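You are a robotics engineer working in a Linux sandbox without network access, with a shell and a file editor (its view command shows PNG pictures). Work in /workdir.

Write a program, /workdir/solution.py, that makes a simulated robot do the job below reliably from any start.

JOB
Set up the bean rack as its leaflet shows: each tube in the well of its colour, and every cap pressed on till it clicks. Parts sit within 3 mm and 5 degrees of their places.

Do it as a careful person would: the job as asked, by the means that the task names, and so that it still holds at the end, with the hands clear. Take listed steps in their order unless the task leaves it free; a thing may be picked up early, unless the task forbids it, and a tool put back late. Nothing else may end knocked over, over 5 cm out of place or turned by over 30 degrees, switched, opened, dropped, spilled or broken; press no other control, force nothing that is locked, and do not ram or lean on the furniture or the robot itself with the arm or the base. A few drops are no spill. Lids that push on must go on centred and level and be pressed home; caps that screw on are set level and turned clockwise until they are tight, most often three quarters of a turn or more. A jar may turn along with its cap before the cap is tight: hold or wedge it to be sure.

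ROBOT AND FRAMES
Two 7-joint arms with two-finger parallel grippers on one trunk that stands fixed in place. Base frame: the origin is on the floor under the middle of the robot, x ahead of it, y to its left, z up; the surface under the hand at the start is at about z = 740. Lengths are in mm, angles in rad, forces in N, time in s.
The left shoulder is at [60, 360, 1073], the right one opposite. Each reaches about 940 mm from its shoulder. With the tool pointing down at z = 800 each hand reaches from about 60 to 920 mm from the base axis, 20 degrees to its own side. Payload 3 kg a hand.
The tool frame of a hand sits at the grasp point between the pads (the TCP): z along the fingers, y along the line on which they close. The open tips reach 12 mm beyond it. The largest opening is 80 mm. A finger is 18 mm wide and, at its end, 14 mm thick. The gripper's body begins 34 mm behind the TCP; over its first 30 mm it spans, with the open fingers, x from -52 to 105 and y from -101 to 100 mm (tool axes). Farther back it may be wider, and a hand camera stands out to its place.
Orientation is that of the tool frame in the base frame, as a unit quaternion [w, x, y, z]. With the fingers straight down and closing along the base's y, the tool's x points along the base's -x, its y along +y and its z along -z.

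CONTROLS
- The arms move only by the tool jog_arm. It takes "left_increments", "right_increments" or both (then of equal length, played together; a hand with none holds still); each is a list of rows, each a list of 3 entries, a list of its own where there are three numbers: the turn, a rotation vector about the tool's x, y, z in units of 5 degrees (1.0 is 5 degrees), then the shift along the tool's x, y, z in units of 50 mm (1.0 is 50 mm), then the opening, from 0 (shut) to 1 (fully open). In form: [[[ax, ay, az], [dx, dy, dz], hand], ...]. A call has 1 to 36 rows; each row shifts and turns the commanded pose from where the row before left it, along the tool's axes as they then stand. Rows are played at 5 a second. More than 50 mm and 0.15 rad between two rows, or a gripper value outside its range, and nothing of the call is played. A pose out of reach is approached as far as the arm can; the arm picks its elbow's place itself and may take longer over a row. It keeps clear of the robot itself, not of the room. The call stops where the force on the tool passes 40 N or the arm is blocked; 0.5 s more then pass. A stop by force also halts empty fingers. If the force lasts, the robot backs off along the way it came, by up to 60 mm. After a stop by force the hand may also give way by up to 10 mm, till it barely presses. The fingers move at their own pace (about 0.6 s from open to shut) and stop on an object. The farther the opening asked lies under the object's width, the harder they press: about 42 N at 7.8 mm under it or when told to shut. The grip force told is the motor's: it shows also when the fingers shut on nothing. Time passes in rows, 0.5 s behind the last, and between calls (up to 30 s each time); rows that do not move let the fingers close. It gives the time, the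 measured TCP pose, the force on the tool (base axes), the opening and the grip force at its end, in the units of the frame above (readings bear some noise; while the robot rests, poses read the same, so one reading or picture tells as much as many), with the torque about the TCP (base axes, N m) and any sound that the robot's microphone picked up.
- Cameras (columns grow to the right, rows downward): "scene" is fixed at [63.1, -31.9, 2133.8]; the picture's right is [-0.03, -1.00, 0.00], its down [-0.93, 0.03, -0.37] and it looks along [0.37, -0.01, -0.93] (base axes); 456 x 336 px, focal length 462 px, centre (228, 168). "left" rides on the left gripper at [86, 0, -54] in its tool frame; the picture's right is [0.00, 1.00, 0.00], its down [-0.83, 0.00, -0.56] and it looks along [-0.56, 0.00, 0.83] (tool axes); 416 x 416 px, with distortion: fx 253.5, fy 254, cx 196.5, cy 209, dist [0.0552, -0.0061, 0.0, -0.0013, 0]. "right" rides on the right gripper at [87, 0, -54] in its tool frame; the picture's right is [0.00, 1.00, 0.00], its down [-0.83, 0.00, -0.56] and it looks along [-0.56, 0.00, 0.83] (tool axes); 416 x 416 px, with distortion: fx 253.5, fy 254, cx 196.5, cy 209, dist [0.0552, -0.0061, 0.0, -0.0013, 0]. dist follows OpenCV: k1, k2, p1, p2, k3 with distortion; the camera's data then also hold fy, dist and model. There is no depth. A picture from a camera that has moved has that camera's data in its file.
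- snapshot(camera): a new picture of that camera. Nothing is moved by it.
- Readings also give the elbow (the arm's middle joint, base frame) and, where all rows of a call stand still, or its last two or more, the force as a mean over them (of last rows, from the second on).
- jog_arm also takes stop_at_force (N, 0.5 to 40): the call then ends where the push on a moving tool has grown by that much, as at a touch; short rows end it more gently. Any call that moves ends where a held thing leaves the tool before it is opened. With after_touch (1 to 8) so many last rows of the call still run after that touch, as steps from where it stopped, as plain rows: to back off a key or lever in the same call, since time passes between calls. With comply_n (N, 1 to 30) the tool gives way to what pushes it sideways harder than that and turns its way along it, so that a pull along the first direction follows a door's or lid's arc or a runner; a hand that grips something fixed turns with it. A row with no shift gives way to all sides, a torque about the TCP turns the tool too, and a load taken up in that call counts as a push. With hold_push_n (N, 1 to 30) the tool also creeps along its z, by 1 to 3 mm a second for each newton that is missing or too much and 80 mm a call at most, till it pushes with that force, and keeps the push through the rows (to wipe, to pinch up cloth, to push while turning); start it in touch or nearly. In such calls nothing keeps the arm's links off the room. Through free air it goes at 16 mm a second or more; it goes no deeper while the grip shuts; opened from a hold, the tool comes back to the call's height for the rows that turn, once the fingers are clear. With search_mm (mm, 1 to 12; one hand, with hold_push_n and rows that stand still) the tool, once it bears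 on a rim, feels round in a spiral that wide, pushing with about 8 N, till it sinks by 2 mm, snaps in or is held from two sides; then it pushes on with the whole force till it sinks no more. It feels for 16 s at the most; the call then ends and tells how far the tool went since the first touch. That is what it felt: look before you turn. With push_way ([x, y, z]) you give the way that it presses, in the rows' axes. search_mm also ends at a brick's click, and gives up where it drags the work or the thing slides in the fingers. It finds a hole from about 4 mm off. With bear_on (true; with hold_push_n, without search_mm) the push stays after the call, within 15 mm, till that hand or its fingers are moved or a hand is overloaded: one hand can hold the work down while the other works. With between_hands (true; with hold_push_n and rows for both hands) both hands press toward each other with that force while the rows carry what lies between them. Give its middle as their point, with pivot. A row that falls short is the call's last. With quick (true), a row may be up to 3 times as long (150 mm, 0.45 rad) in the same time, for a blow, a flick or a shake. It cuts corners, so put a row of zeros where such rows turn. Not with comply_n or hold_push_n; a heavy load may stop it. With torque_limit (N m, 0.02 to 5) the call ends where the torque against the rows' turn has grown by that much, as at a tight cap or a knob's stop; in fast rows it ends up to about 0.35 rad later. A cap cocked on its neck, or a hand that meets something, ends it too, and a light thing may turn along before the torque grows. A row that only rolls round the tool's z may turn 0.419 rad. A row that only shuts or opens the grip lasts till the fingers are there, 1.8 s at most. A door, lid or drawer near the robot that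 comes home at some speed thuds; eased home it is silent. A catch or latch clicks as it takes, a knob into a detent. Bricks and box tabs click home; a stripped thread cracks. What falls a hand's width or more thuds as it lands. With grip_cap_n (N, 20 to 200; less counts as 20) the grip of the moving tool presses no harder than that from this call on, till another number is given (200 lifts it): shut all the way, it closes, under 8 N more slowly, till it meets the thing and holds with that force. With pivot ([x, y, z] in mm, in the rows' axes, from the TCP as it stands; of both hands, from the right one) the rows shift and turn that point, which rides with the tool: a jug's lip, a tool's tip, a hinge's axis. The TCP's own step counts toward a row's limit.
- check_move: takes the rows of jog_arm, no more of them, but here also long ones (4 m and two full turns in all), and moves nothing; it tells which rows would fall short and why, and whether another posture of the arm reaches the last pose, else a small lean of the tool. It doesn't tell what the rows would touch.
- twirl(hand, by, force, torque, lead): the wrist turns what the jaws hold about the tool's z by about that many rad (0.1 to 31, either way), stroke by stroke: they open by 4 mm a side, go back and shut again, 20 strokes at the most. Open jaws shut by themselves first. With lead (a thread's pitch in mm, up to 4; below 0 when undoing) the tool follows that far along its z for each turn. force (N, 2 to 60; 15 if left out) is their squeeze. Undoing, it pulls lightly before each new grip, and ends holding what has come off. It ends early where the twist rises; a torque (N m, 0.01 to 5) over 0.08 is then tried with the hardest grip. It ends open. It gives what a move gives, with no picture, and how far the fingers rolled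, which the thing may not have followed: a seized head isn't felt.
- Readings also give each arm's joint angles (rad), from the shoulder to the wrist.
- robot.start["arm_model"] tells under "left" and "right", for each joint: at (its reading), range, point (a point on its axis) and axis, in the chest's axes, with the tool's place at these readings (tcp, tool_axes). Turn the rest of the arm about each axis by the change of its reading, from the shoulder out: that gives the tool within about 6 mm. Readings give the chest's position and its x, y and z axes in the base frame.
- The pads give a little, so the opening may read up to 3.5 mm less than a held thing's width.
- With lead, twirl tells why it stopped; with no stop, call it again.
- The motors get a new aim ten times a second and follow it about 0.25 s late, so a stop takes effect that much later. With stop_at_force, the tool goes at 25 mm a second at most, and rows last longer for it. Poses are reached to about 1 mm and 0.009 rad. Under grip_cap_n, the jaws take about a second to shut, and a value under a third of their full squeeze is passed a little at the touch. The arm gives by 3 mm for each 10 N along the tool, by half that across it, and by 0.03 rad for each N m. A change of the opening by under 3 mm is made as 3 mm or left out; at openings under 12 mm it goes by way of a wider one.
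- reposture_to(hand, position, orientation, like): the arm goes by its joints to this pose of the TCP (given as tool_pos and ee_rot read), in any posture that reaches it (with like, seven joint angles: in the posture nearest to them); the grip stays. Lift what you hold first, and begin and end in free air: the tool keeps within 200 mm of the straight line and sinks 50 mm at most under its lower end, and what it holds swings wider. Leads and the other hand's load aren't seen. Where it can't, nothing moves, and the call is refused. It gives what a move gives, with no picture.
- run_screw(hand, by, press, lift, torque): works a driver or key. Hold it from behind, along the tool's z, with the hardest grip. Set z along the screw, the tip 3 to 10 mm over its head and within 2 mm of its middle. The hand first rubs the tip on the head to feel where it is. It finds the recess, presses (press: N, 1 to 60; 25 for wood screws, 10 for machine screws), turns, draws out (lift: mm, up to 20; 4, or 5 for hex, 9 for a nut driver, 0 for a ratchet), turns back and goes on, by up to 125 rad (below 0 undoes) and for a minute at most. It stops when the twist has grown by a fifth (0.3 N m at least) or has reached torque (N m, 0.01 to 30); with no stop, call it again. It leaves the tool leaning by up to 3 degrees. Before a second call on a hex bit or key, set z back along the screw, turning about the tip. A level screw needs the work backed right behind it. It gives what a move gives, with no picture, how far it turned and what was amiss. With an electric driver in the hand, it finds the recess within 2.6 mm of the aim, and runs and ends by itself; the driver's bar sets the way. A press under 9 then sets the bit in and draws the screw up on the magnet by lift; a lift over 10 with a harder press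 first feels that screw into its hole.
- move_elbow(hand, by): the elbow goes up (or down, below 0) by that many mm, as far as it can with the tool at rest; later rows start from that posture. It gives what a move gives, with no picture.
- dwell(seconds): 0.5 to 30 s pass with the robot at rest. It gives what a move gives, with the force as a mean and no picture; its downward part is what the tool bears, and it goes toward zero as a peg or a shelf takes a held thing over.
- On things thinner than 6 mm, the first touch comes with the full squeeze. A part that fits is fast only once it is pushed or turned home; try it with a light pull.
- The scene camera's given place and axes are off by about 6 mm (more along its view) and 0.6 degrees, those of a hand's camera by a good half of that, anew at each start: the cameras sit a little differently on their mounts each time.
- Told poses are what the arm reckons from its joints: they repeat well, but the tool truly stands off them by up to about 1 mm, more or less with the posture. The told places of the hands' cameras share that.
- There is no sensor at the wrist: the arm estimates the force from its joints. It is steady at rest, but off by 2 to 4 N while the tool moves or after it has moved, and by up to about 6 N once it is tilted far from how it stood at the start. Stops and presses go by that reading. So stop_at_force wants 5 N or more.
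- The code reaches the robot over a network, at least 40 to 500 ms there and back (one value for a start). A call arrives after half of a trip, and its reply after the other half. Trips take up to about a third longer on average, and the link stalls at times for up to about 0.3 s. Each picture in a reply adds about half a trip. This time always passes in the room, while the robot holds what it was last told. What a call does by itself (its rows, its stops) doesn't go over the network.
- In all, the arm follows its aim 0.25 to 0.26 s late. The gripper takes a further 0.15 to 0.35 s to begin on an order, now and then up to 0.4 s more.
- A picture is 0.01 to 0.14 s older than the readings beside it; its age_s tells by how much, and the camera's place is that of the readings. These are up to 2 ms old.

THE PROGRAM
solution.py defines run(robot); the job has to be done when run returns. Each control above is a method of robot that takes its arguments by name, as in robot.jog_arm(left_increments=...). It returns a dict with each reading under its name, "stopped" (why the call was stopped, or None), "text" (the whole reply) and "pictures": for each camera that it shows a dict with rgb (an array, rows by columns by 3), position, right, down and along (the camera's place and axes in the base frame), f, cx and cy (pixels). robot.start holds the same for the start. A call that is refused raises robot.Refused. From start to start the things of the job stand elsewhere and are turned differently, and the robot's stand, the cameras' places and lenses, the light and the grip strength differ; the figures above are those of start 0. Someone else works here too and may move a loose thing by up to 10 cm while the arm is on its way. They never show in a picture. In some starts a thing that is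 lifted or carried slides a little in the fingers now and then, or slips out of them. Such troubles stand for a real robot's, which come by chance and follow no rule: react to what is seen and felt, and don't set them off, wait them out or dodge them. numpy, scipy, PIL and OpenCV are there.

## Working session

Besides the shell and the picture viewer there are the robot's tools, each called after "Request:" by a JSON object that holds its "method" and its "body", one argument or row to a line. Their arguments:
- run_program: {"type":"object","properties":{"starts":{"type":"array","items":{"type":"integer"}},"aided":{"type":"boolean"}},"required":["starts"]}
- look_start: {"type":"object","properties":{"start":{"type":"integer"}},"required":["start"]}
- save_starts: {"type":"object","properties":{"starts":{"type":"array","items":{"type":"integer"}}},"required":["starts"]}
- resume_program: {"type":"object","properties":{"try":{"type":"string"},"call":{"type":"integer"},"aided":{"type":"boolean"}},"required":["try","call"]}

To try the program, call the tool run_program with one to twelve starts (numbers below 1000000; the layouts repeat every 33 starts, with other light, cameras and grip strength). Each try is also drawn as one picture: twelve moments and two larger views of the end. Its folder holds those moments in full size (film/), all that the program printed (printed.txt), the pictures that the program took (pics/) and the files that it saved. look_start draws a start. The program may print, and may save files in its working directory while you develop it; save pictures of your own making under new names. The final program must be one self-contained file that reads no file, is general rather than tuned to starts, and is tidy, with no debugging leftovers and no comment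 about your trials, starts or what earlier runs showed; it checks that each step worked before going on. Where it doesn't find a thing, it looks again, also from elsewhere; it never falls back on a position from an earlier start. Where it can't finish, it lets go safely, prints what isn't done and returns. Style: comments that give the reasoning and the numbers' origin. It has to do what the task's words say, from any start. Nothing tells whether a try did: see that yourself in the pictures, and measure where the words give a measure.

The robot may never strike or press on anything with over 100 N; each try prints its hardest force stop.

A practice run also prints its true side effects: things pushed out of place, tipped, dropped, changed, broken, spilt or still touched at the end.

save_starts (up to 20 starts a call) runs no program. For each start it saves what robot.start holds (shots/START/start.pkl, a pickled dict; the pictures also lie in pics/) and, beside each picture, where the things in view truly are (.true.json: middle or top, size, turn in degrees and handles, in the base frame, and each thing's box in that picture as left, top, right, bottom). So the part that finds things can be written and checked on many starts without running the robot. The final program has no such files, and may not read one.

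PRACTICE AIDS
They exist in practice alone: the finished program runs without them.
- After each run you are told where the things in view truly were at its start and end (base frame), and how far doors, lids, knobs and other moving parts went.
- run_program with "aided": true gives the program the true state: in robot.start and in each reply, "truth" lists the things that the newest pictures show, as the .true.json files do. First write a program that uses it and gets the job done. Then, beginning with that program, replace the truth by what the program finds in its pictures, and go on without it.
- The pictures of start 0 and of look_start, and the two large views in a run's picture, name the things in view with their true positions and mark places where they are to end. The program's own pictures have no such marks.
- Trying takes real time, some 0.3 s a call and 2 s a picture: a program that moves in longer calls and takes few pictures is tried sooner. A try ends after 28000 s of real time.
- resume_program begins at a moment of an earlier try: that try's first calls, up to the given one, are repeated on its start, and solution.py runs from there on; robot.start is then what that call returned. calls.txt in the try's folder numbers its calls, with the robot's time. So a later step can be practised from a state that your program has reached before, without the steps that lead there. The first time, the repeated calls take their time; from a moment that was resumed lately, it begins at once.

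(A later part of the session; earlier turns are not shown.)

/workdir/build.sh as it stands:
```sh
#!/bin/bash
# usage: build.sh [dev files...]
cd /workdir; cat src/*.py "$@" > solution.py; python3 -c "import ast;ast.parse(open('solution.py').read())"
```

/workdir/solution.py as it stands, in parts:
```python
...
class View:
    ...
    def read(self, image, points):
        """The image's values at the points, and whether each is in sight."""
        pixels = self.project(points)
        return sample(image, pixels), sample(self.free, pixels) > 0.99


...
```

```bash
cd /workdir && OMP_NUM_THREADS=1 python3 sim.py 1,5,16,29 v | cut -c1-200; ./build.sh && cp solution.py bak/final_b.py && python3 -m pyflakes solution.py 2>&1 | head; wc solution.py; cat > chk.py <<'E'
import sys,re,glob
for d in sorted(glob.glob(f'runs/{sys.argv[1]}_*')):
    print(d[5:],open(d+'/printed.txt').read().strip().replace('\n',' | ')[:300])
E
```

```text
1! 32s e431 red:Ly-75l0 LEAVE >y-75l0 @640,250 bas:Ly-65l0 >y-90l0 gui:Ly-90l0 >y-90l0 red:Ly-60l0 >y-105l0 yel:Ly-60l0 >y-105l0 gre:Ly-60l0 >y-105l0 blu:Ly-45l0 >y-90l0 pur:Ly-146l0 [y-100l30]Ry92l64
5! 36s e443 pur:Ry60l0 LEAVE >y60l0 @396,-309 bas:Ly-0l1 >y-88l6 gui:Ry92l0 >y92l0 red:Ly4l0 [y-100l45]Ry97l52 <short> NOPARK[ 468.2   59.8 1000. ] >y107l0 R yel:Ly-60l0 >y-103l0 gre:Ly-60l0 >y-103l0 
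16! 32s e406 yel:Ry178l24 LEAVE >y88l24 @385,-300 gre:Ly-75l0 LEAVE >y-75l0 @430,250 blu:Ly-75l0 LEAVE >y-75l0 @580,200 bas:Ly-87l0 >y-90l0 gui:Ry90l0 >y90l0 red:Ly-30l0 >y-105l0 yel:Ry88l12 [y90l45]L
29! 30s e332 red:Ly-75l0 LEAVE >y-75l0 @580,300 blu:Ly-75l0 LEAVE >y-75l0 @430,350 bas:Ly-90l0 >y-90l0 gui:Ly-90l0 >y-90l0 red:Ly-45l0 >y-90l0 yel:Ly-60l0 >y-90l0 gre:Ly-60l0 >y-105l0 blu:Ly-45l0 >y-1
python3.13: No module named pyflakes
  2193  14659 111298 solution.py
```

Request:
{"method": "run_program", "body": {
  "starts": [990,991,992,993,994,995,996,997,998,999,1000,1001]
}}

```text
start 990: the program ran to its end; ended at 978 s after 438 calls; force stops 0; side effects: none; picture: runs/027_start990/film.png
truly, at the start (base frame, mm): bean rack base middle [699.0, 17.0, 788.0], turned -91.0 degrees; oak guide bar middle [565.0, 18.0, 770.0], turned -91.0 degrees; red bean tube middle [550.0, 281.0, 804.0], turned -173.0 degrees; yellow bean tube middle [646.0, 302.0, 803.0], turned 22.0 degrees; green bean tube middle [442.0, 197.0, 755.0], turned -77.0 degrees; blue bean tube middle [720.0, 301.0, 803.0], turned -91.0 degrees; purple bean tube middle [827.0, 181.0, 755.0], turned -90.0 degrees; tube cap middle [818.0, 76.0, 749.0], turned 168.0 degrees; tube cap middle [682.0, -238.0, 765.0], turned 89.0 degrees; tube cap middle [492.0, -90.0, 757.0], turned -121.0 degrees; tube cap middle [675.0, -169.0, 765.0], turned 81.0 degrees; tube cap middle [511.0, -277.0, 757.0], turned 74.0 degrees; rack parts board middle [640.0, 18.0, 752.0], turned -91.0 degrees; bean rack leaflet middle [916.0, -322.0, 873.0], turned -90.0 degrees
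truly, at the end (base frame, mm): bean rack base middle [327.0, 22.0, 772.0], turned -90.0 degrees; oak guide bar middle [332.0, 22.0, 797.0], turned -90.0 degrees; red bean tube middle [332.0, 123.0, 800.0], turned 156.0 degrees; yellow bean tube middle [332.0, 73.0, 800.0], turned 23.0 degrees; green bean tube middle [333.0, 22.0, 800.0], turned 12.0 degrees; blue bean tube middle [333.0, -27.0, 800.0], turned -123.0 degrees; purple bean tube middle [332.0, -78.0, 800.0], turned 117.0 degrees; tube cap middle [333.0, -27.0, 842.0], turned 9.0 degrees; tube cap middle [332.0, -78.0, 842.0], turned 120.0 degrees; tube cap middle [332.0, 73.0, 842.0], turned 175.0 degrees; tube cap middle [333.0, 22.0, 842.0], turned 126.0 degrees; tube cap middle [332.0, 123.0, 842.0], turned 116.0 degrees; red napkin middle [603.0, -479.0, 748.0], its own corners [[572.0, -352.0, 741.0], [641.0, -534.0, 754.0], [619.0, -432.0, 755.0], [730.0, -485.0, 749.0]], 36% lying open
Trouble: the red tube does not seem to sit right
Trouble: the blue tube has left the fingers
Trouble: the blue tube has left the fingers
Trouble: the fingers missed the cap for the blue tube
The rack is set up, and all five caps have clicked.

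start 991: the program ran to its end; ended at 580 s after 293 calls; force stops 1, the hardest at 40 N; side effects: none; picture: runs/027_start991/film.png
truly, at the start (base frame, mm): bean rack base middle [699.0, 9.0, 788.0], turned 115.0 degrees; oak guide bar middle [565.0, 0.0, 770.0], turned -90.0 degrees; red bean tube middle [479.0, 132.0, 788.0], turned -117.0 degrees; yellow bean tube middle [750.0, 194.0, 803.0], turned 38.0 degrees; green bean tube middle [522.0, 219.0, 804.0], turned 42.0 degrees; blue bean tube middle [755.0, 279.0, 803.0], turned 107.0 degrees; purple bean tube middle [441.0, -36.0, 755.0], turned -56.0 degrees; tube cap middle [698.0, -184.0, 765.0], turned -46.0 degrees; tube cap middle [685.0, -255.0, 765.0], turned 90.0 degrees; tube cap middle [497.0, -197.0, 758.0], turned -82.0 degrees; tube cap middle [603.0, -277.0, 765.0], turned -104.0 degrees; tube cap middle [543.0, -263.0, 765.0], turned -172.0 degrees; rack parts board middle [640.0, 0.0, 752.0], turned -90.0 degrees; red napkin middle [603.0, -479.0, 748.0], its own corners [[572.0, -352.0, 741.0], [641.0, -534.0, 754.0], [619.0, -432.0, 755.0], [730.0, -485.0, 749.0]], 36% lying open; bean rack leaflet middle [914.0, -242.0, 873.0], turned -90.0 degrees
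truly, at the end (base frame, mm): bean rack base middle [325.0, 0.0, 772.0], turned 90.0 degrees; oak guide bar middle [320.0, 1.0, 797.0], turned -90.0 degrees; red bean tube middle [321.0, -99.0, 799.0], turned -73.0 degrees; yellow bean tube middle [321.0, -50.0, 800.0], turned -36.0 degrees; green bean tube middle [320.0, 1.0, 799.0], turned -50.0 degrees; blue bean tube middle [320.0, 52.0, 800.0], turned 33.0 degrees; purple bean tube middle [319.0, 100.0, 800.0], turned 78.0 degrees; tube cap middle [320.0, 52.0, 842.0], turned 2.0 degrees; tube cap middle [320.0, 1.0, 842.0], turned 151.0 degrees; tube cap middle [321.0, -50.0, 842.0], turned -2.0 degrees; tube cap middle [321.0, -99.0, 842.0], turned -44.0 degrees; tube cap middle [319.0, 100.0, 842.0], turned -128.0 degrees; red napkin middle [603.0, -479.0, 748.0], its own corners [[572.0, -352.0, 741.0], [641.0, -534.0, 754.0], [619.0, -432.0, 755.0], [730.0, -485.0, 749.0]], 36% lying open
Trouble: the cap for the yellow tube has left the fingers
The rack is set up, and all five caps have clicked.

start 992: the program ran to its end; ended at 497 s after 242 calls; force stops 0; side effects: none; picture: runs/027_start992/film.png
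truly, at the start (base frame, mm): bean rack base middle [752.0, 4.0, 787.0], turned 177.0 degrees; oak guide bar middle [565.0, 0.0, 770.0], turned -90.0 degrees; red bean tube middle [465.0, 199.0, 788.0], turned -147.0 degrees; yellow bean tube middle [827.0, 82.0, 755.0], turned -98.0 degrees; green bean tube middle [489.0, 257.0, 788.0], turned 125.0 degrees; blue bean tube middle [751.0, 250.0, 803.0], turned -151.0 degrees; purple bean tube middle [698.0, 122.0, 803.0], turned 18.0 degrees; tube cap middle [664.0, -279.0, 765.0], turned 111.0 degrees; tube cap middle [532.0, -266.0, 765.0], turned 78.0 degrees; tube cap middle [497.0, -23.0, 758.0], turned 82.0 degrees; tube cap middle [586.0, -186.0, 765.0], turned 77.0 degrees; tube cap middle [660.0, -81.0, 765.0], turned -105.0 degrees; rack parts board middle [640.0, 0.0, 752.0], turned -90.0 degrees; bean rack leaflet middle [892.0, -293.0, 873.0], turned -89.0 degrees; red napkin middle [603.0, -479.0, 748.0], its own corners [[572.0, -352.0, 741.0], [641.0, -534.0, 754.0], [619.0, -432.0, 755.0], [730.0, -485.0, 749.0]], 36% lying open
truly, at the end (base frame, mm): bean rack base middle [340.0, 0.0, 772.0], turned 90.0 degrees; oak guide bar middle [334.0, 1.0, 797.0], turned -90.0 degrees; red bean tube middle [335.0, -100.0, 800.0], turned 169.0 degrees; yellow bean tube middle [334.0, -50.0, 800.0], turned -83.0 degrees; green bean tube middle [334.0, 1.0, 800.0], turned 94.0 degrees; blue bean tube middle [335.0, 50.0, 800.0], turned 149.0 degrees; purple bean tube middle [334.0, 100.0, 800.0], turned -10.0 degrees; tube cap middle [334.0, -50.0, 842.0], turned 142.0 degrees; tube cap middle [335.0, -100.0, 842.0], turned 109.0 degrees; tube cap middle [334.0, 1.0, 842.0], turned 21.0 degrees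; tube cap middle [334.0, 100.0, 842.0], turned 123.0 degrees; tube cap middle [335.0, 50.0, 842.0], turned -74.0 degrees; red napkin middle [603.0, -479.0, 748.0], its own corners [[572.0, -352.0, 741.0], [641.0, -534.0, 754.0], [619.0, -432.0, 755.0], [730.0, -485.0, 749.0]], 36% lying open; bean rack leaflet middle [892.0, -293.0, 873.0], turned -89.0 degrees
The rack is set up, and all five caps have clicked.

start 993: the program ran to its end; ended at 524 s after 267 calls; force stops 0; side effects: none; picture: runs/027_start993/film.png
truly, at the start (base frame, mm): bean rack base middle [778.0, 148.0, 788.0], turned -81.0 degrees; oak guide bar middle [615.0, 100.0, 770.0], turned -90.0 degrees; red bean tube middle [661.0, 294.0, 804.0], turned 90.0 degrees; yellow bean tube middle [672.0, 102.0, 804.0], turned -35.0 degrees; green bean tube middle [523.0, 237.0, 788.0], turned -150.0 degrees; blue bean tube middle [800.0, 358.0, 803.0], turned -147.0 degrees; purple bean tube middle [699.0, 453.0, 755.0], turned 180.0 degrees; tube cap middle [743.0, -146.0, 765.0], turned 97.0 degrees; tube cap middle [582.0, -155.0, 765.0], turned -28.0 degrees; tube cap middle [496.0, 17.0, 749.0], turned 92.0 degrees; tube cap middle [660.0, -115.0, 765.0], turned -61.0 degrees; tube cap middle [593.0, -82.0, 765.0], turned 110.0 degrees; rack parts board middle [690.0, 100.0, 752.0], turned -90.0 degrees; red napkin middle [653.0, -379.0, 748.0], its own corners [[622.0, -252.0, 741.0], [691.0, -434.0, 754.0], [669.0, -332.0, 755.0], [780.0, -385.0, 749.0]], 36% lying open; bean rack leaflet middle [960.0, -170.0, 873.0], turned -90.0 degrees
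truly, at the end (base frame, mm): bean rack base middle [379.0, -25.0, 772.0], turned -90.0 degrees; oak guide bar middle [385.0, -25.0, 797.0], turned -90.0 degrees; red bean tube middle [385.0, 75.0, 800.0], turned 44.0 degrees; yellow bean tube middle [385.0, 26.0, 800.0], turned -81.0 degrees; green bean tube middle [385.0, -24.0, 800.0], turned -149.0 degrees; blue bean tube middle [384.0, -75.0, 800.0], turned 123.0 degrees; purple bean tube middle [385.0, -124.0, 800.0], turned 56.0 degrees; tube cap middle [385.0, 26.0, 842.0], turned 126.0 degrees; tube cap middle [385.0, 75.0, 842.0], turned 18.0 degrees; tube cap middle [384.0, -75.0, 842.0], turned 119.0 degrees; tube cap middle [385.0, -124.0, 842.0], turned -47.0 degrees; tube cap middle [385.0, -24.0, 842.0], turned 124.0 degrees; red napkin middle [653.0, -379.0, 748.0], its own corners [[622.0, -252.0, 741.0], [691.0, -434.0, 754.0], [669.0, -332.0, 755.0], [780.0, -385.0, 749.0]], 36% lying open
The rack is set up, and all five caps have clicked.

start 994: the program ran to its end; ended at 554 s after 246 calls; force stops 0; side effects: none; picture: runs/027_start994/film.png
truly, at the start (base frame, mm): bean rack base middle [749.0, -7.0, 788.0], turned -90.0 degrees; oak guide bar middle [615.0, -8.0, 770.0], turned -90.0 degrees; red bean tube middle [637.0, 314.0, 788.0], turned -81.0 degrees; yellow bean tube middle [806.0, 189.0, 803.0], turned -18.0 degrees; green bean tube middle [575.0, 252.0, 804.0], turned -118.0 degrees; blue bean tube middle [796.0, 247.0, 803.0], turned 116.0 degrees; purple bean tube middle [689.0, 182.0, 803.0], turned -90.0 degrees; tube cap middle [548.0, -144.0, 758.0], turned -117.0 degrees; tube cap middle [585.0, -237.0, 765.0], turned -108.0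 degrees; tube cap middle [869.0, 45.0, 749.0], turned 97.0 degrees; tube cap middle [657.0, -286.0, 765.0], turned -36.0 degrees; tube cap middle [681.0, -203.0, 765.0], turned 38.0 degrees; rack parts board middle [690.0, -8.0, 752.0], turned -90.0 degrees; bean rack leaflet middle [944.0, -299.0, 873.0], turned -92.0 degrees; red napkin middle [653.0, -479.0, 748.0], its own corners [[622.0, -352.0, 741.0], [691.0, -534.0, 754.0], [669.0, -432.0, 755.0], [780.0, -485.0, 749.0]], 36% lying open
truly, at the end (base frame, mm): bean rack base middle [379.0, -10.0, 772.0], turned -89.0 degrees; oak guide bar middle [385.0, -9.0, 797.0], turned -90.0 degrees; red bean tube middle [384.0, 90.0, 800.0], turned -78.0 degrees; yellow bean tube middle [384.0, 41.0, 800.0], turned -61.0 degrees; green bean tube middle [385.0, -9.0, 800.0], turned -147.0 degrees; blue bean tube middle [384.0, -59.0, 800.0], turned 57.0 degrees; purple bean tube middle [385.0, -109.0, 800.0], turned -136.0 degrees; tube cap middle [384.0, 90.0, 842.0], turned -166.0 degrees; tube cap middle [385.0, -109.0, 842.0], turned -94.0 degrees; tube cap middle [385.0, -9.0, 842.0], turned 53.0 degrees; tube cap middle [384.0, 41.0, 842.0], turned 12.0 degrees; tube cap middle [384.0, -59.0, 842.0], turned 68.0 degrees; red napkin middle [653.0, -479.0, 748.0], its own corners [[622.0, -352.0, 741.0], [691.0, -534.0, 754.0], [669.0, -432.0, 755.0], [780.0, -485.0, 749.0]], 36% lying open
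The rack is set up, and all five caps have clicked.

start 995: the program ran to its end; ended at 586 s after 285 calls; force stops 0; side effects: none; picture: runs/027_start995/film.png
truly, at the start (base frame, mm): bean rack base middle [784.0, 27.0, 785.0], turned 0.0 degrees; oak guide bar middle [567.0, -53.0, 770.0], turned -88.0 degrees; red bean tube middle [445.0, 97.0, 755.0], turned 94.0 degrees; yellow bean tube middle [681.0, 142.0, 803.0], turned -111.0 degrees; green bean tube middle [548.0, 229.0, 804.0], turned 55.0 degrees; blue bean tube middle [636.0, 208.0, 803.0], turned 39.0 degrees; purple bean tube middle [640.0, -121.0, 804.0], turned -30.0 degrees; tube cap middle [688.0, -391.0, 749.0], turned 174.0 degrees; tube cap middle [723.0, -178.0, 765.0], turned -163.0 degrees; tube cap middle [711.0, -60.0, 765.0], turned -119.0 degrees; tube cap middle [551.0, -310.0, 765.0], turned -177.0 degrees; tube cap middle [456.0, -253.0, 749.0], turned -77.0 degrees; rack parts board middle [642.0, -50.0, 752.0], turned -88.0 degrees
truly, at the end (base frame, mm): bean rack base middle [329.0, 11.0, 772.0], turned -88.0 degrees; oak guide bar middle [335.0, 12.0, 797.0], turned -88.0 degrees; red bean tube middle [331.0, 111.0, 800.0], turned 104.0 degrees; yellow bean tube middle [332.0, 62.0, 800.0], turned -142.0 degrees; green bean tube middle [335.0, 11.0, 800.0], turned 13.0 degrees; blue bean tube middle [337.0, -37.0, 800.0], turned -4.0 degrees; purple bean tube middle [340.0, -87.0, 800.0], turned 17.0 degrees; tube cap middle [331.0, 111.0, 842.0], turned -127.0 degrees; tube cap middle [340.0, -87.0, 842.0], turned -115.0 degrees; tube cap middle [337.0, -37.0, 842.0], turned -99.0 degrees; tube cap middle [332.0, 62.0, 842.0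], turned -107.0 degrees; tube cap middle [335.0, 11.0, 842.0], turned -39.0 degrees
The rack is set up, and all five caps have clicked.

start 996: the program ran to its end; ended at 557 s after 260 calls; force stops 1, the hardest at 40 N; side effects: none; picture: runs/027_start996/film.png
truly, at the start (base frame, mm): bean rack base middle [699.0, -50.0, 788.0], turned -90.0 degrees; oak guide bar middle [565.0, -50.0, 770.0], turned -90.0 degrees; red bean tube middle [464.0, 33.0, 788.0], turned -30.0 degrees; yellow bean tube middle [836.0, 162.0, 755.0], turned 89.0 degrees; green bean tube middle [540.0, 199.0, 804.0], turned -85.0 degrees; blue bean tube middle [713.0, 209.0, 803.0], turned 134.0 degrees; purple bean tube middle [645.0, 183.0, 803.0], turned -41.0 degrees; tube cap middle [568.0, -296.0, 765.0], turned -144.0 degrees; tube cap middle [497.0, -171.0, 758.0], turned 172.0 degrees; tube cap middle [499.0, -27.0, 758.0], turned -99.0 degrees; tube cap middle [627.0, -177.0, 765.0], turned -95.0 degrees; tube cap middle [732.0, -320.0, 765.0], turned -147.0 degrees; bean rack leaflet middle [899.0, -245.0, 873.0], turned -86.0 degrees; rack parts board middle [640.0, -50.0, 752.0], turned -90.0 degrees; red napkin middle [603.0, -529.0, 748.0], its own corners [[572.0, -402.0, 741.0], [641.0, -584.0, 754.0], [619.0, -482.0, 755.0], [730.0, -535.0, 749.0]], 36% lying open
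truly, at the end (base frame, mm): bean rack base middle [330.0, 1.0, 772.0], turned -90.0 degrees; oak guide bar middle [336.0, 1.0, 797.0], turned -90.0 degrees; red bean tube middle [336.0, 102.0, 800.0], turned -47.0 degrees; yellow bean tube middle [336.0, 52.0, 800.0], turned 26.0 degrees; green bean tube middle [336.0, 2.0, 800.0], turned -130.0 degrees; blue bean tube middle [336.0, -48.0, 800.0], turned 73.0 degrees; purple bean tube middle [336.0, -98.0, 800.0], turned -85.0 degrees; tube cap middle [336.0, 2.0, 842.0], turned -85.0 degrees; tube cap middle [336.0, 52.0, 842.0], turned 131.0 degrees; tube cap middle [336.0, -98.0, 842.0], turned -158.0 degrees; tube cap middle [336.0, -48.0, 842.0], turned -65.0 degrees; tube cap middle [336.0, 102.0, 842.0], turned -72.0 degrees
The rack is set up, and all five caps have clicked.

start 997: the program ran to its end; ended at 497 s after 241 calls; force stops 0; side effects: none; picture: runs/027_start997/film.png
truly, at the start (base frame, mm): bean rack base middle [699.0, 50.0, 788.0], turned -90.0 degrees; oak guide bar middle [565.0, 50.0, 770.0], turned -90.0 degrees; red bean tube middle [559.0, 237.0, 804.0], turned 39.0 degrees; yellow bean tube middle [745.0, 282.0, 803.0], turned -23.0 degrees; green bean tube middle [482.0, 243.0, 788.0], turned -32.0 degrees; blue bean tube middle [726.0, 232.0, 803.0], turned 12.0 degrees; purple bean tube middle [672.0, 265.0, 803.0], turned -161.0 degrees; tube cap middle [528.0, -171.0, 765.0], turned -65.0 degrees; tube cap middle [637.0, -206.0, 765.0], turned -162.0 degrees; tube cap middle [732.0, -288.0, 749.0], turned -107.0 degrees; tube cap middle [513.0, -244.0, 757.0], turned 44.0 degrees; tube cap middle [497.0, 23.0, 758.0], turned 18.0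 degrees; rack parts board middle [640.0, 50.0, 752.0], turned -90.0 degrees; red napkin middle [603.0, -429.0, 748.0], its own corners [[572.0, -302.0, 741.0], [641.0, -484.0, 754.0], [619.0, -382.0, 755.0], [730.0, -435.0, 749.0]], 36% lying open; bean rack leaflet middle [888.0, -206.0, 873.0], turned -89.0 degrees
truly, at the end (base frame, mm): bean rack base middle [329.0, -1.0, 772.0], turned -90.0 degrees; oak guide bar middle [335.0, -1.0, 797.0], turned -90.0 degrees; red bean tube middle [334.0, 100.0, 800.0], turned 10.0 degrees; yellow bean tube middle [334.0, 50.0, 800.0], turned -54.0 degrees; green bean tube middle [336.0, -1.0, 800.0], turned -48.0 degrees; blue bean tube middle [335.0, -51.0, 800.0], turned -33.0 degrees; purple bean tube middle [336.0, -101.0, 800.0], turned 153.0 degrees; tube cap middle [336.0, -101.0, 842.0], turned -34.0 degrees; tube cap middle [336.0, -1.0, 842.0], turned -116.0 degrees; tube cap middle [335.0, -51.0, 842.0], turned 92.0 degrees; tube cap middle [334.0, 50.0, 842.0], turned 96.0 degrees; tube cap middle [334.0, 100.0, 842.0], turned 95.0 degrees; red napkin middle [603.0, -429.0, 748.0], its own corners [[572.0, -302.0, 741.0], [641.0, -484.0, 754.0], [619.0, -382.0, 755.0], [730.0, -435.0, 749.0]], 36% lying open
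The rack is set up, and all five caps have clicked.

start 998: the program ran to its end; ended at 474 s after 247 calls; force stops 0; side effects: none; picture: runs/027_start998/film.png
truly, at the start (base frame, mm): bean rack base middle [775.0, -13.0, 786.0], turned 9.0 degrees; oak guide bar middle [565.0, -65.0, 770.0], turned -89.0 degrees; red bean tube middle [564.0, 158.0, 804.0], turned 151.0 degrees; yellow bean tube middle [673.0, 117.0, 803.0], turned 88.0 degrees; green bean tube middle [547.0, 266.0, 788.0], turned -166.0 degrees; blue bean tube middle [722.0, 80.0, 803.0], turned -169.0 degrees; purple bean tube middle [752.0, 195.0, 803.0], turned -71.0 degrees; tube cap middle [553.0, -354.0, 765.0], turned -145.0 degrees; tube cap middle [691.0, -317.0, 765.0], turned 91.0 degrees; tube cap middle [735.0, -177.0, 765.0], turned 129.0 degrees; tube cap middle [618.0, -352.0, 765.0], turned -154.0 degrees; tube cap middle [659.0, -209.0, 765.0], turned -72.0 degrees; bean rack leaflet middle [913.0, -334.0, 873.0], turned -91.0 degrees; rack parts board middle [640.0, -63.0, 752.0], turned -89.0 degrees; red napkin middle [603.0, -529.0, 748.0], its own corners [[572.0, -402.0, 741.0], [641.0, -584.0, 754.0], [619.0, -482.0, 755.0], [730.0, -535.0, 749.0]], 36% lying open
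truly, at the end (base frame, mm): bean rack base middle [329.0, -20.0, 772.0], turned -89.0 degrees; oak guide bar middle [335.0, -20.0, 797.0], turned -89.0 degrees; red bean tube middle [332.0, 80.0, 800.0], turned 121.0 degrees; yellow bean tube middle [334.0, 31.0, 800.0], turned 58.0 degrees; green bean tube middle [335.0, -20.0, 800.0], turned 150.0 degrees; blue bean tube middle [336.0, -70.0, 800.0], turned 161.0 degrees; purple bean tube middle [337.0, -120.0, 800.0], turned -160.0 degrees; tube cap middle [335.0, -20.0, 842.0], turned -99.0 degrees; tube cap middle [337.0, -120.0, 842.0], turned 138.0 degrees; tube cap middle [332.0, 80.0, 842.0], turned -171.0 degrees; tube cap middle [336.0, -70.0, 842.0], turned -138.0 degrees; tube cap middle [334.0, 31.0, 842.0], turned -26.0 degrees
The rack is set up, and all five caps have clicked.

start 999: the program ran to its end; ended at 844 s after 342 calls; force stops 0; side effects: none; picture: runs/027_start999/film.png
truly, at the start (base frame, mm): bean rack base middle [699.0, 50.0, 788.0], turned -90.0 degrees; oak guide bar middle [565.0, 50.0, 770.0], turned -90.0 degrees; red bean tube middle [592.0, 402.0, 755.0], turned 180.0 degrees; yellow bean tube middle [835.0, 282.0, 755.0], turned -89.0 degrees; green bean tube middle [520.0, 269.0, 804.0], turned 173.0 degrees; blue bean tube middle [700.0, 286.0, 803.0], turned 88.0 degrees; purple bean tube middle [628.0, 204.0, 804.0], turned -4.0 degrees; tube cap middle [529.0, -254.0, 757.0], turned 132.0 degrees; tube cap middle [729.0, -221.0, 765.0], turned -29.0 degrees; tube cap middle [663.0, -188.0, 765.0], turned 84.0 degrees; tube cap middle [632.0, -252.0, 758.0], turned 140.0 degrees; tube cap middle [547.0, -147.0, 765.0], turned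 57.0 degrees; rack parts board middle [640.0, 50.0, 752.0], turned -90.0 degrees; bean rack leaflet middle [904.0, -239.0, 873.0], turned -92.0 degrees; red napkin middle [603.0, -429.0, 748.0], its own corners [[572.0, -302.0, 741.0], [641.0, -484.0, 754.0], [619.0, -382.0, 755.0], [730.0, -435.0, 749.0]], 36% lying open
truly, at the end (base frame, mm): bean rack base middle [328.0, 0.0, 772.0], turned -90.0 degrees; oak guide bar middle [334.0, 1.0, 797.0], turned -90.0 degrees; red bean tube middle [333.0, 100.0, 799.0], turned -11.0 degrees; yellow bean tube middle [334.0, 50.0, 800.0], turned -124.0 degrees; green bean tube middle [333.0, 1.0, 800.0], turned 143.0 degrees; blue bean tube middle [333.0, -50.0, 800.0], turned 29.0 degrees; purple bean tube middle [334.0, -99.0, 800.0], turned -49.0 degrees; tube cap middle [333.0, 100.0, 842.0], turned 155.0 degrees; tube cap middle [334.0, -99.0, 842.0], turned 32.0 degrees; tube cap middle [333.0, -50.0, 842.0], turned 115.0 degrees; tube cap middle [334.0, 50.0, 842.0], turned 146.0 degrees; tube cap middle [333.0, 1.0, 842.0], turned 87.0 degrees; red napkin middle [603.0, -429.0, 748.0], its own corners [[572.0, -302.0, 741.0], [641.0, -484.0, 754.0], [619.0, -382.0, 755.0], [730.0, -435.0, 749.0]], 36% lying open
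Trouble: the cap for the red tube is not where it was
Trouble: the cap for the red tube is not where it was
The rack is set up, and all five caps have clicked.

start 1000: the program ran to its end; ended at 570 s after 259 calls; force stops 0; side effects: none; picture: runs/027_start1000/film.png
truly, at the start (base frame, mm): bean rack base middle [830.0, 94.0, 788.0], turned 100.0 degrees; oak guide bar middle [665.0, 100.0, 770.0], turned -90.0 degrees; red bean tube middle [717.0, 307.0, 804.0], turned -137.0 degrees; yellow bean tube middle [836.0, 346.0, 803.0], turned -175.0 degrees; green bean tube middle [630.0, 347.0, 804.0], turned 131.0 degrees; blue bean tube middle [739.0, 463.0, 755.0], turned 177.0 degrees; purple bean tube middle [720.0, 53.0, 804.0], turned -1.0 degrees; tube cap middle [793.0, -149.0, 765.0], turned -32.0 degrees; tube cap middle [714.0, -86.0, 765.0], turned 66.0 degrees; tube cap middle [729.0, -160.0, 765.0], turned -78.0 degrees; tube cap middle [658.0, -203.0, 758.0], turned 48.0 degrees; tube cap middle [625.0, -123.0, 765.0], turned -161.0 degrees; red napkin middle [703.0, -379.0, 748.0], its own corners [[672.0, -252.0, 741.0], [741.0, -434.0, 754.0], [719.0, -332.0, 755.0], [830.0, -385.0, 749.0]], 36% lying open
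truly, at the end (base frame, mm): bean rack base middle [440.0, 1.0, 772.0], turned 90.0 degrees; oak guide bar middle [435.0, 1.0, 797.0], turned -90.0 degrees; red bean tube middle [434.0, -100.0, 800.0], turned 176.0 degrees; yellow bean tube middle [435.0, -50.0, 799.0], turned 169.0 degrees; green bean tube middle [434.0, 1.0, 800.0], turned 86.0 degrees; blue bean tube middle [435.0, 50.0, 799.0], turned -59.0 degrees; purple bean tube middle [436.0, 101.0, 800.0], turned -31.0 degrees; tube cap middle [435.0, 50.0, 842.0], turned -3.0 degrees; tube cap middle [436.0, 101.0, 842.0], turned 80.0 degrees; tube cap middle [435.0, -50.0, 842.0], turned -48.0 degrees; tube cap middle [434.0, -100.0, 842.0], turned 23.0 degrees; tube cap middle [434.0, 1.0, 842.0], turned -147.0 degrees; red napkin middle [703.0, -379.0, 748.0], its own corners [[672.0, -252.0, 741.0], [741.0, -434.0, 754.0], [719.0, -332.0, 755.0], [830.0, -385.0, 749.0]], 36% lying open
The rack is set up, and all five caps have clicked.

start 1001: the program ran to its end; ended at 545 s after 272 calls; force stops 0; side effects: none; picture: runs/027_start1001/film.png
truly, at the start (base frame, mm): bean rack base middle [708.0, 0.0, 788.0], turned -94.0 degrees; oak guide bar middle [572.0, -16.0, 770.0], turned -91.0 degrees; red bean tube middle [557.0, 223.0, 804.0], turned -68.0 degrees; yellow bean tube middle [772.0, 189.0, 803.0], turned -90.0 degrees; green bean tube middle [464.0, 118.0, 788.0], turned -165.0 degrees; blue bean tube middle [655.0, 232.0, 803.0], turned 71.0 degrees; purple bean tube middle [625.0, -81.0, 804.0], turned 9.0 degrees; tube cap middle [730.0, -208.0, 765.0], turned 89.0 degrees; tube cap middle [458.0, -205.0, 749.0], turned 168.0 degrees; tube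 cap middle [637.0, -255.0, 765.0], turned 68.0 degrees; tube cap middle [717.0, -272.0, 765.0], turned -65.0 degrees; tube cap middle [544.0, -291.0, 765.0], turned -75.0 degrees; red napkin middle [603.0, -529.0, 748.0], its own corners [[572.0, -402.0, 741.0], [641.0, -584.0, 754.0], [619.0, -482.0, 755.0], [730.0, -535.0, 749.0]], 36% lying open; bean rack leaflet middle [909.0, -288.0, 873.0], turned -90.0 degrees; rack parts board middle [647.0, -17.0, 752.0], turned -91.0 degrees
truly, at the end (base frame, mm): bean rack base middle [337.0, -14.0, 772.0], turned -90.0 degrees; oak guide bar middle [343.0, -13.0, 797.0], turned -90.0 degrees; red bean tube middle [344.0, 87.0, 800.0], turned -100.0 degrees; yellow bean tube middle [344.0, 37.0, 800.0], turned -123.0 degrees; green bean tube middle [343.0, -13.0, 800.0], turned -103.0 degrees; blue bean tube middle [342.0, -63.0, 800.0], turned 26.0 degrees; purple bean tube middle [343.0, -114.0, 800.0], turned 38.0 degrees; tube cap middle [343.0, -13.0, 842.0], turned 135.0 degrees; tube cap middle [343.0, -114.0, 842.0], turned -79.0 degrees; tube cap middle [344.0, 87.0, 842.0], turned 112.0 degrees; tube cap middle [342.0, -63.0, 842.0], turned -36.0 degrees; tube cap middle [344.0, 37.0, 842.0], turned -31.0 degrees
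The rack is set up, and all five caps have clicked.
```

```bash
cd /workdir && ls runs/027_start990/film; cat > ends.py <<'E'
import sys,glob,cv2,numpy as np,os
ims=[]
for d in sorted(glob.glob(f'runs/{sys.argv[1]}_*'),key=lambda d:int(d.split('start')[1])):
    f=sorted(p for p in glob.glob(d+'/pics/*.png') if 'scene' not in p)
    f=sorted(f,key=lambda p:int(os.path.basename(p).split('_')[0]))[-2]
    im=cv2.resize(cv2.imread(f),(320,320),interpolation=cv2.INTER_AREA);cv2.putText(im,d.split('start')[1],(4,18),0,.6,(0,255,255),2);ims.append(im)
while len(ims)%4: ims.append(np.zeros_like(ims[0]))
cv2.imwrite('m.png',np.vstack([np.hstack(ims[i:i+4]) for i in range(0,len(ims),4)]))
E
python3 ends.py 027
```

```text
00_0s.png
01_29s.png
02_101s.png
03_132s.png
04_172s.png
05_223s.png
06_315s.png
07_395s.png
08_493s.png
09_621s.png
10_866s.png
11_978s.png
```

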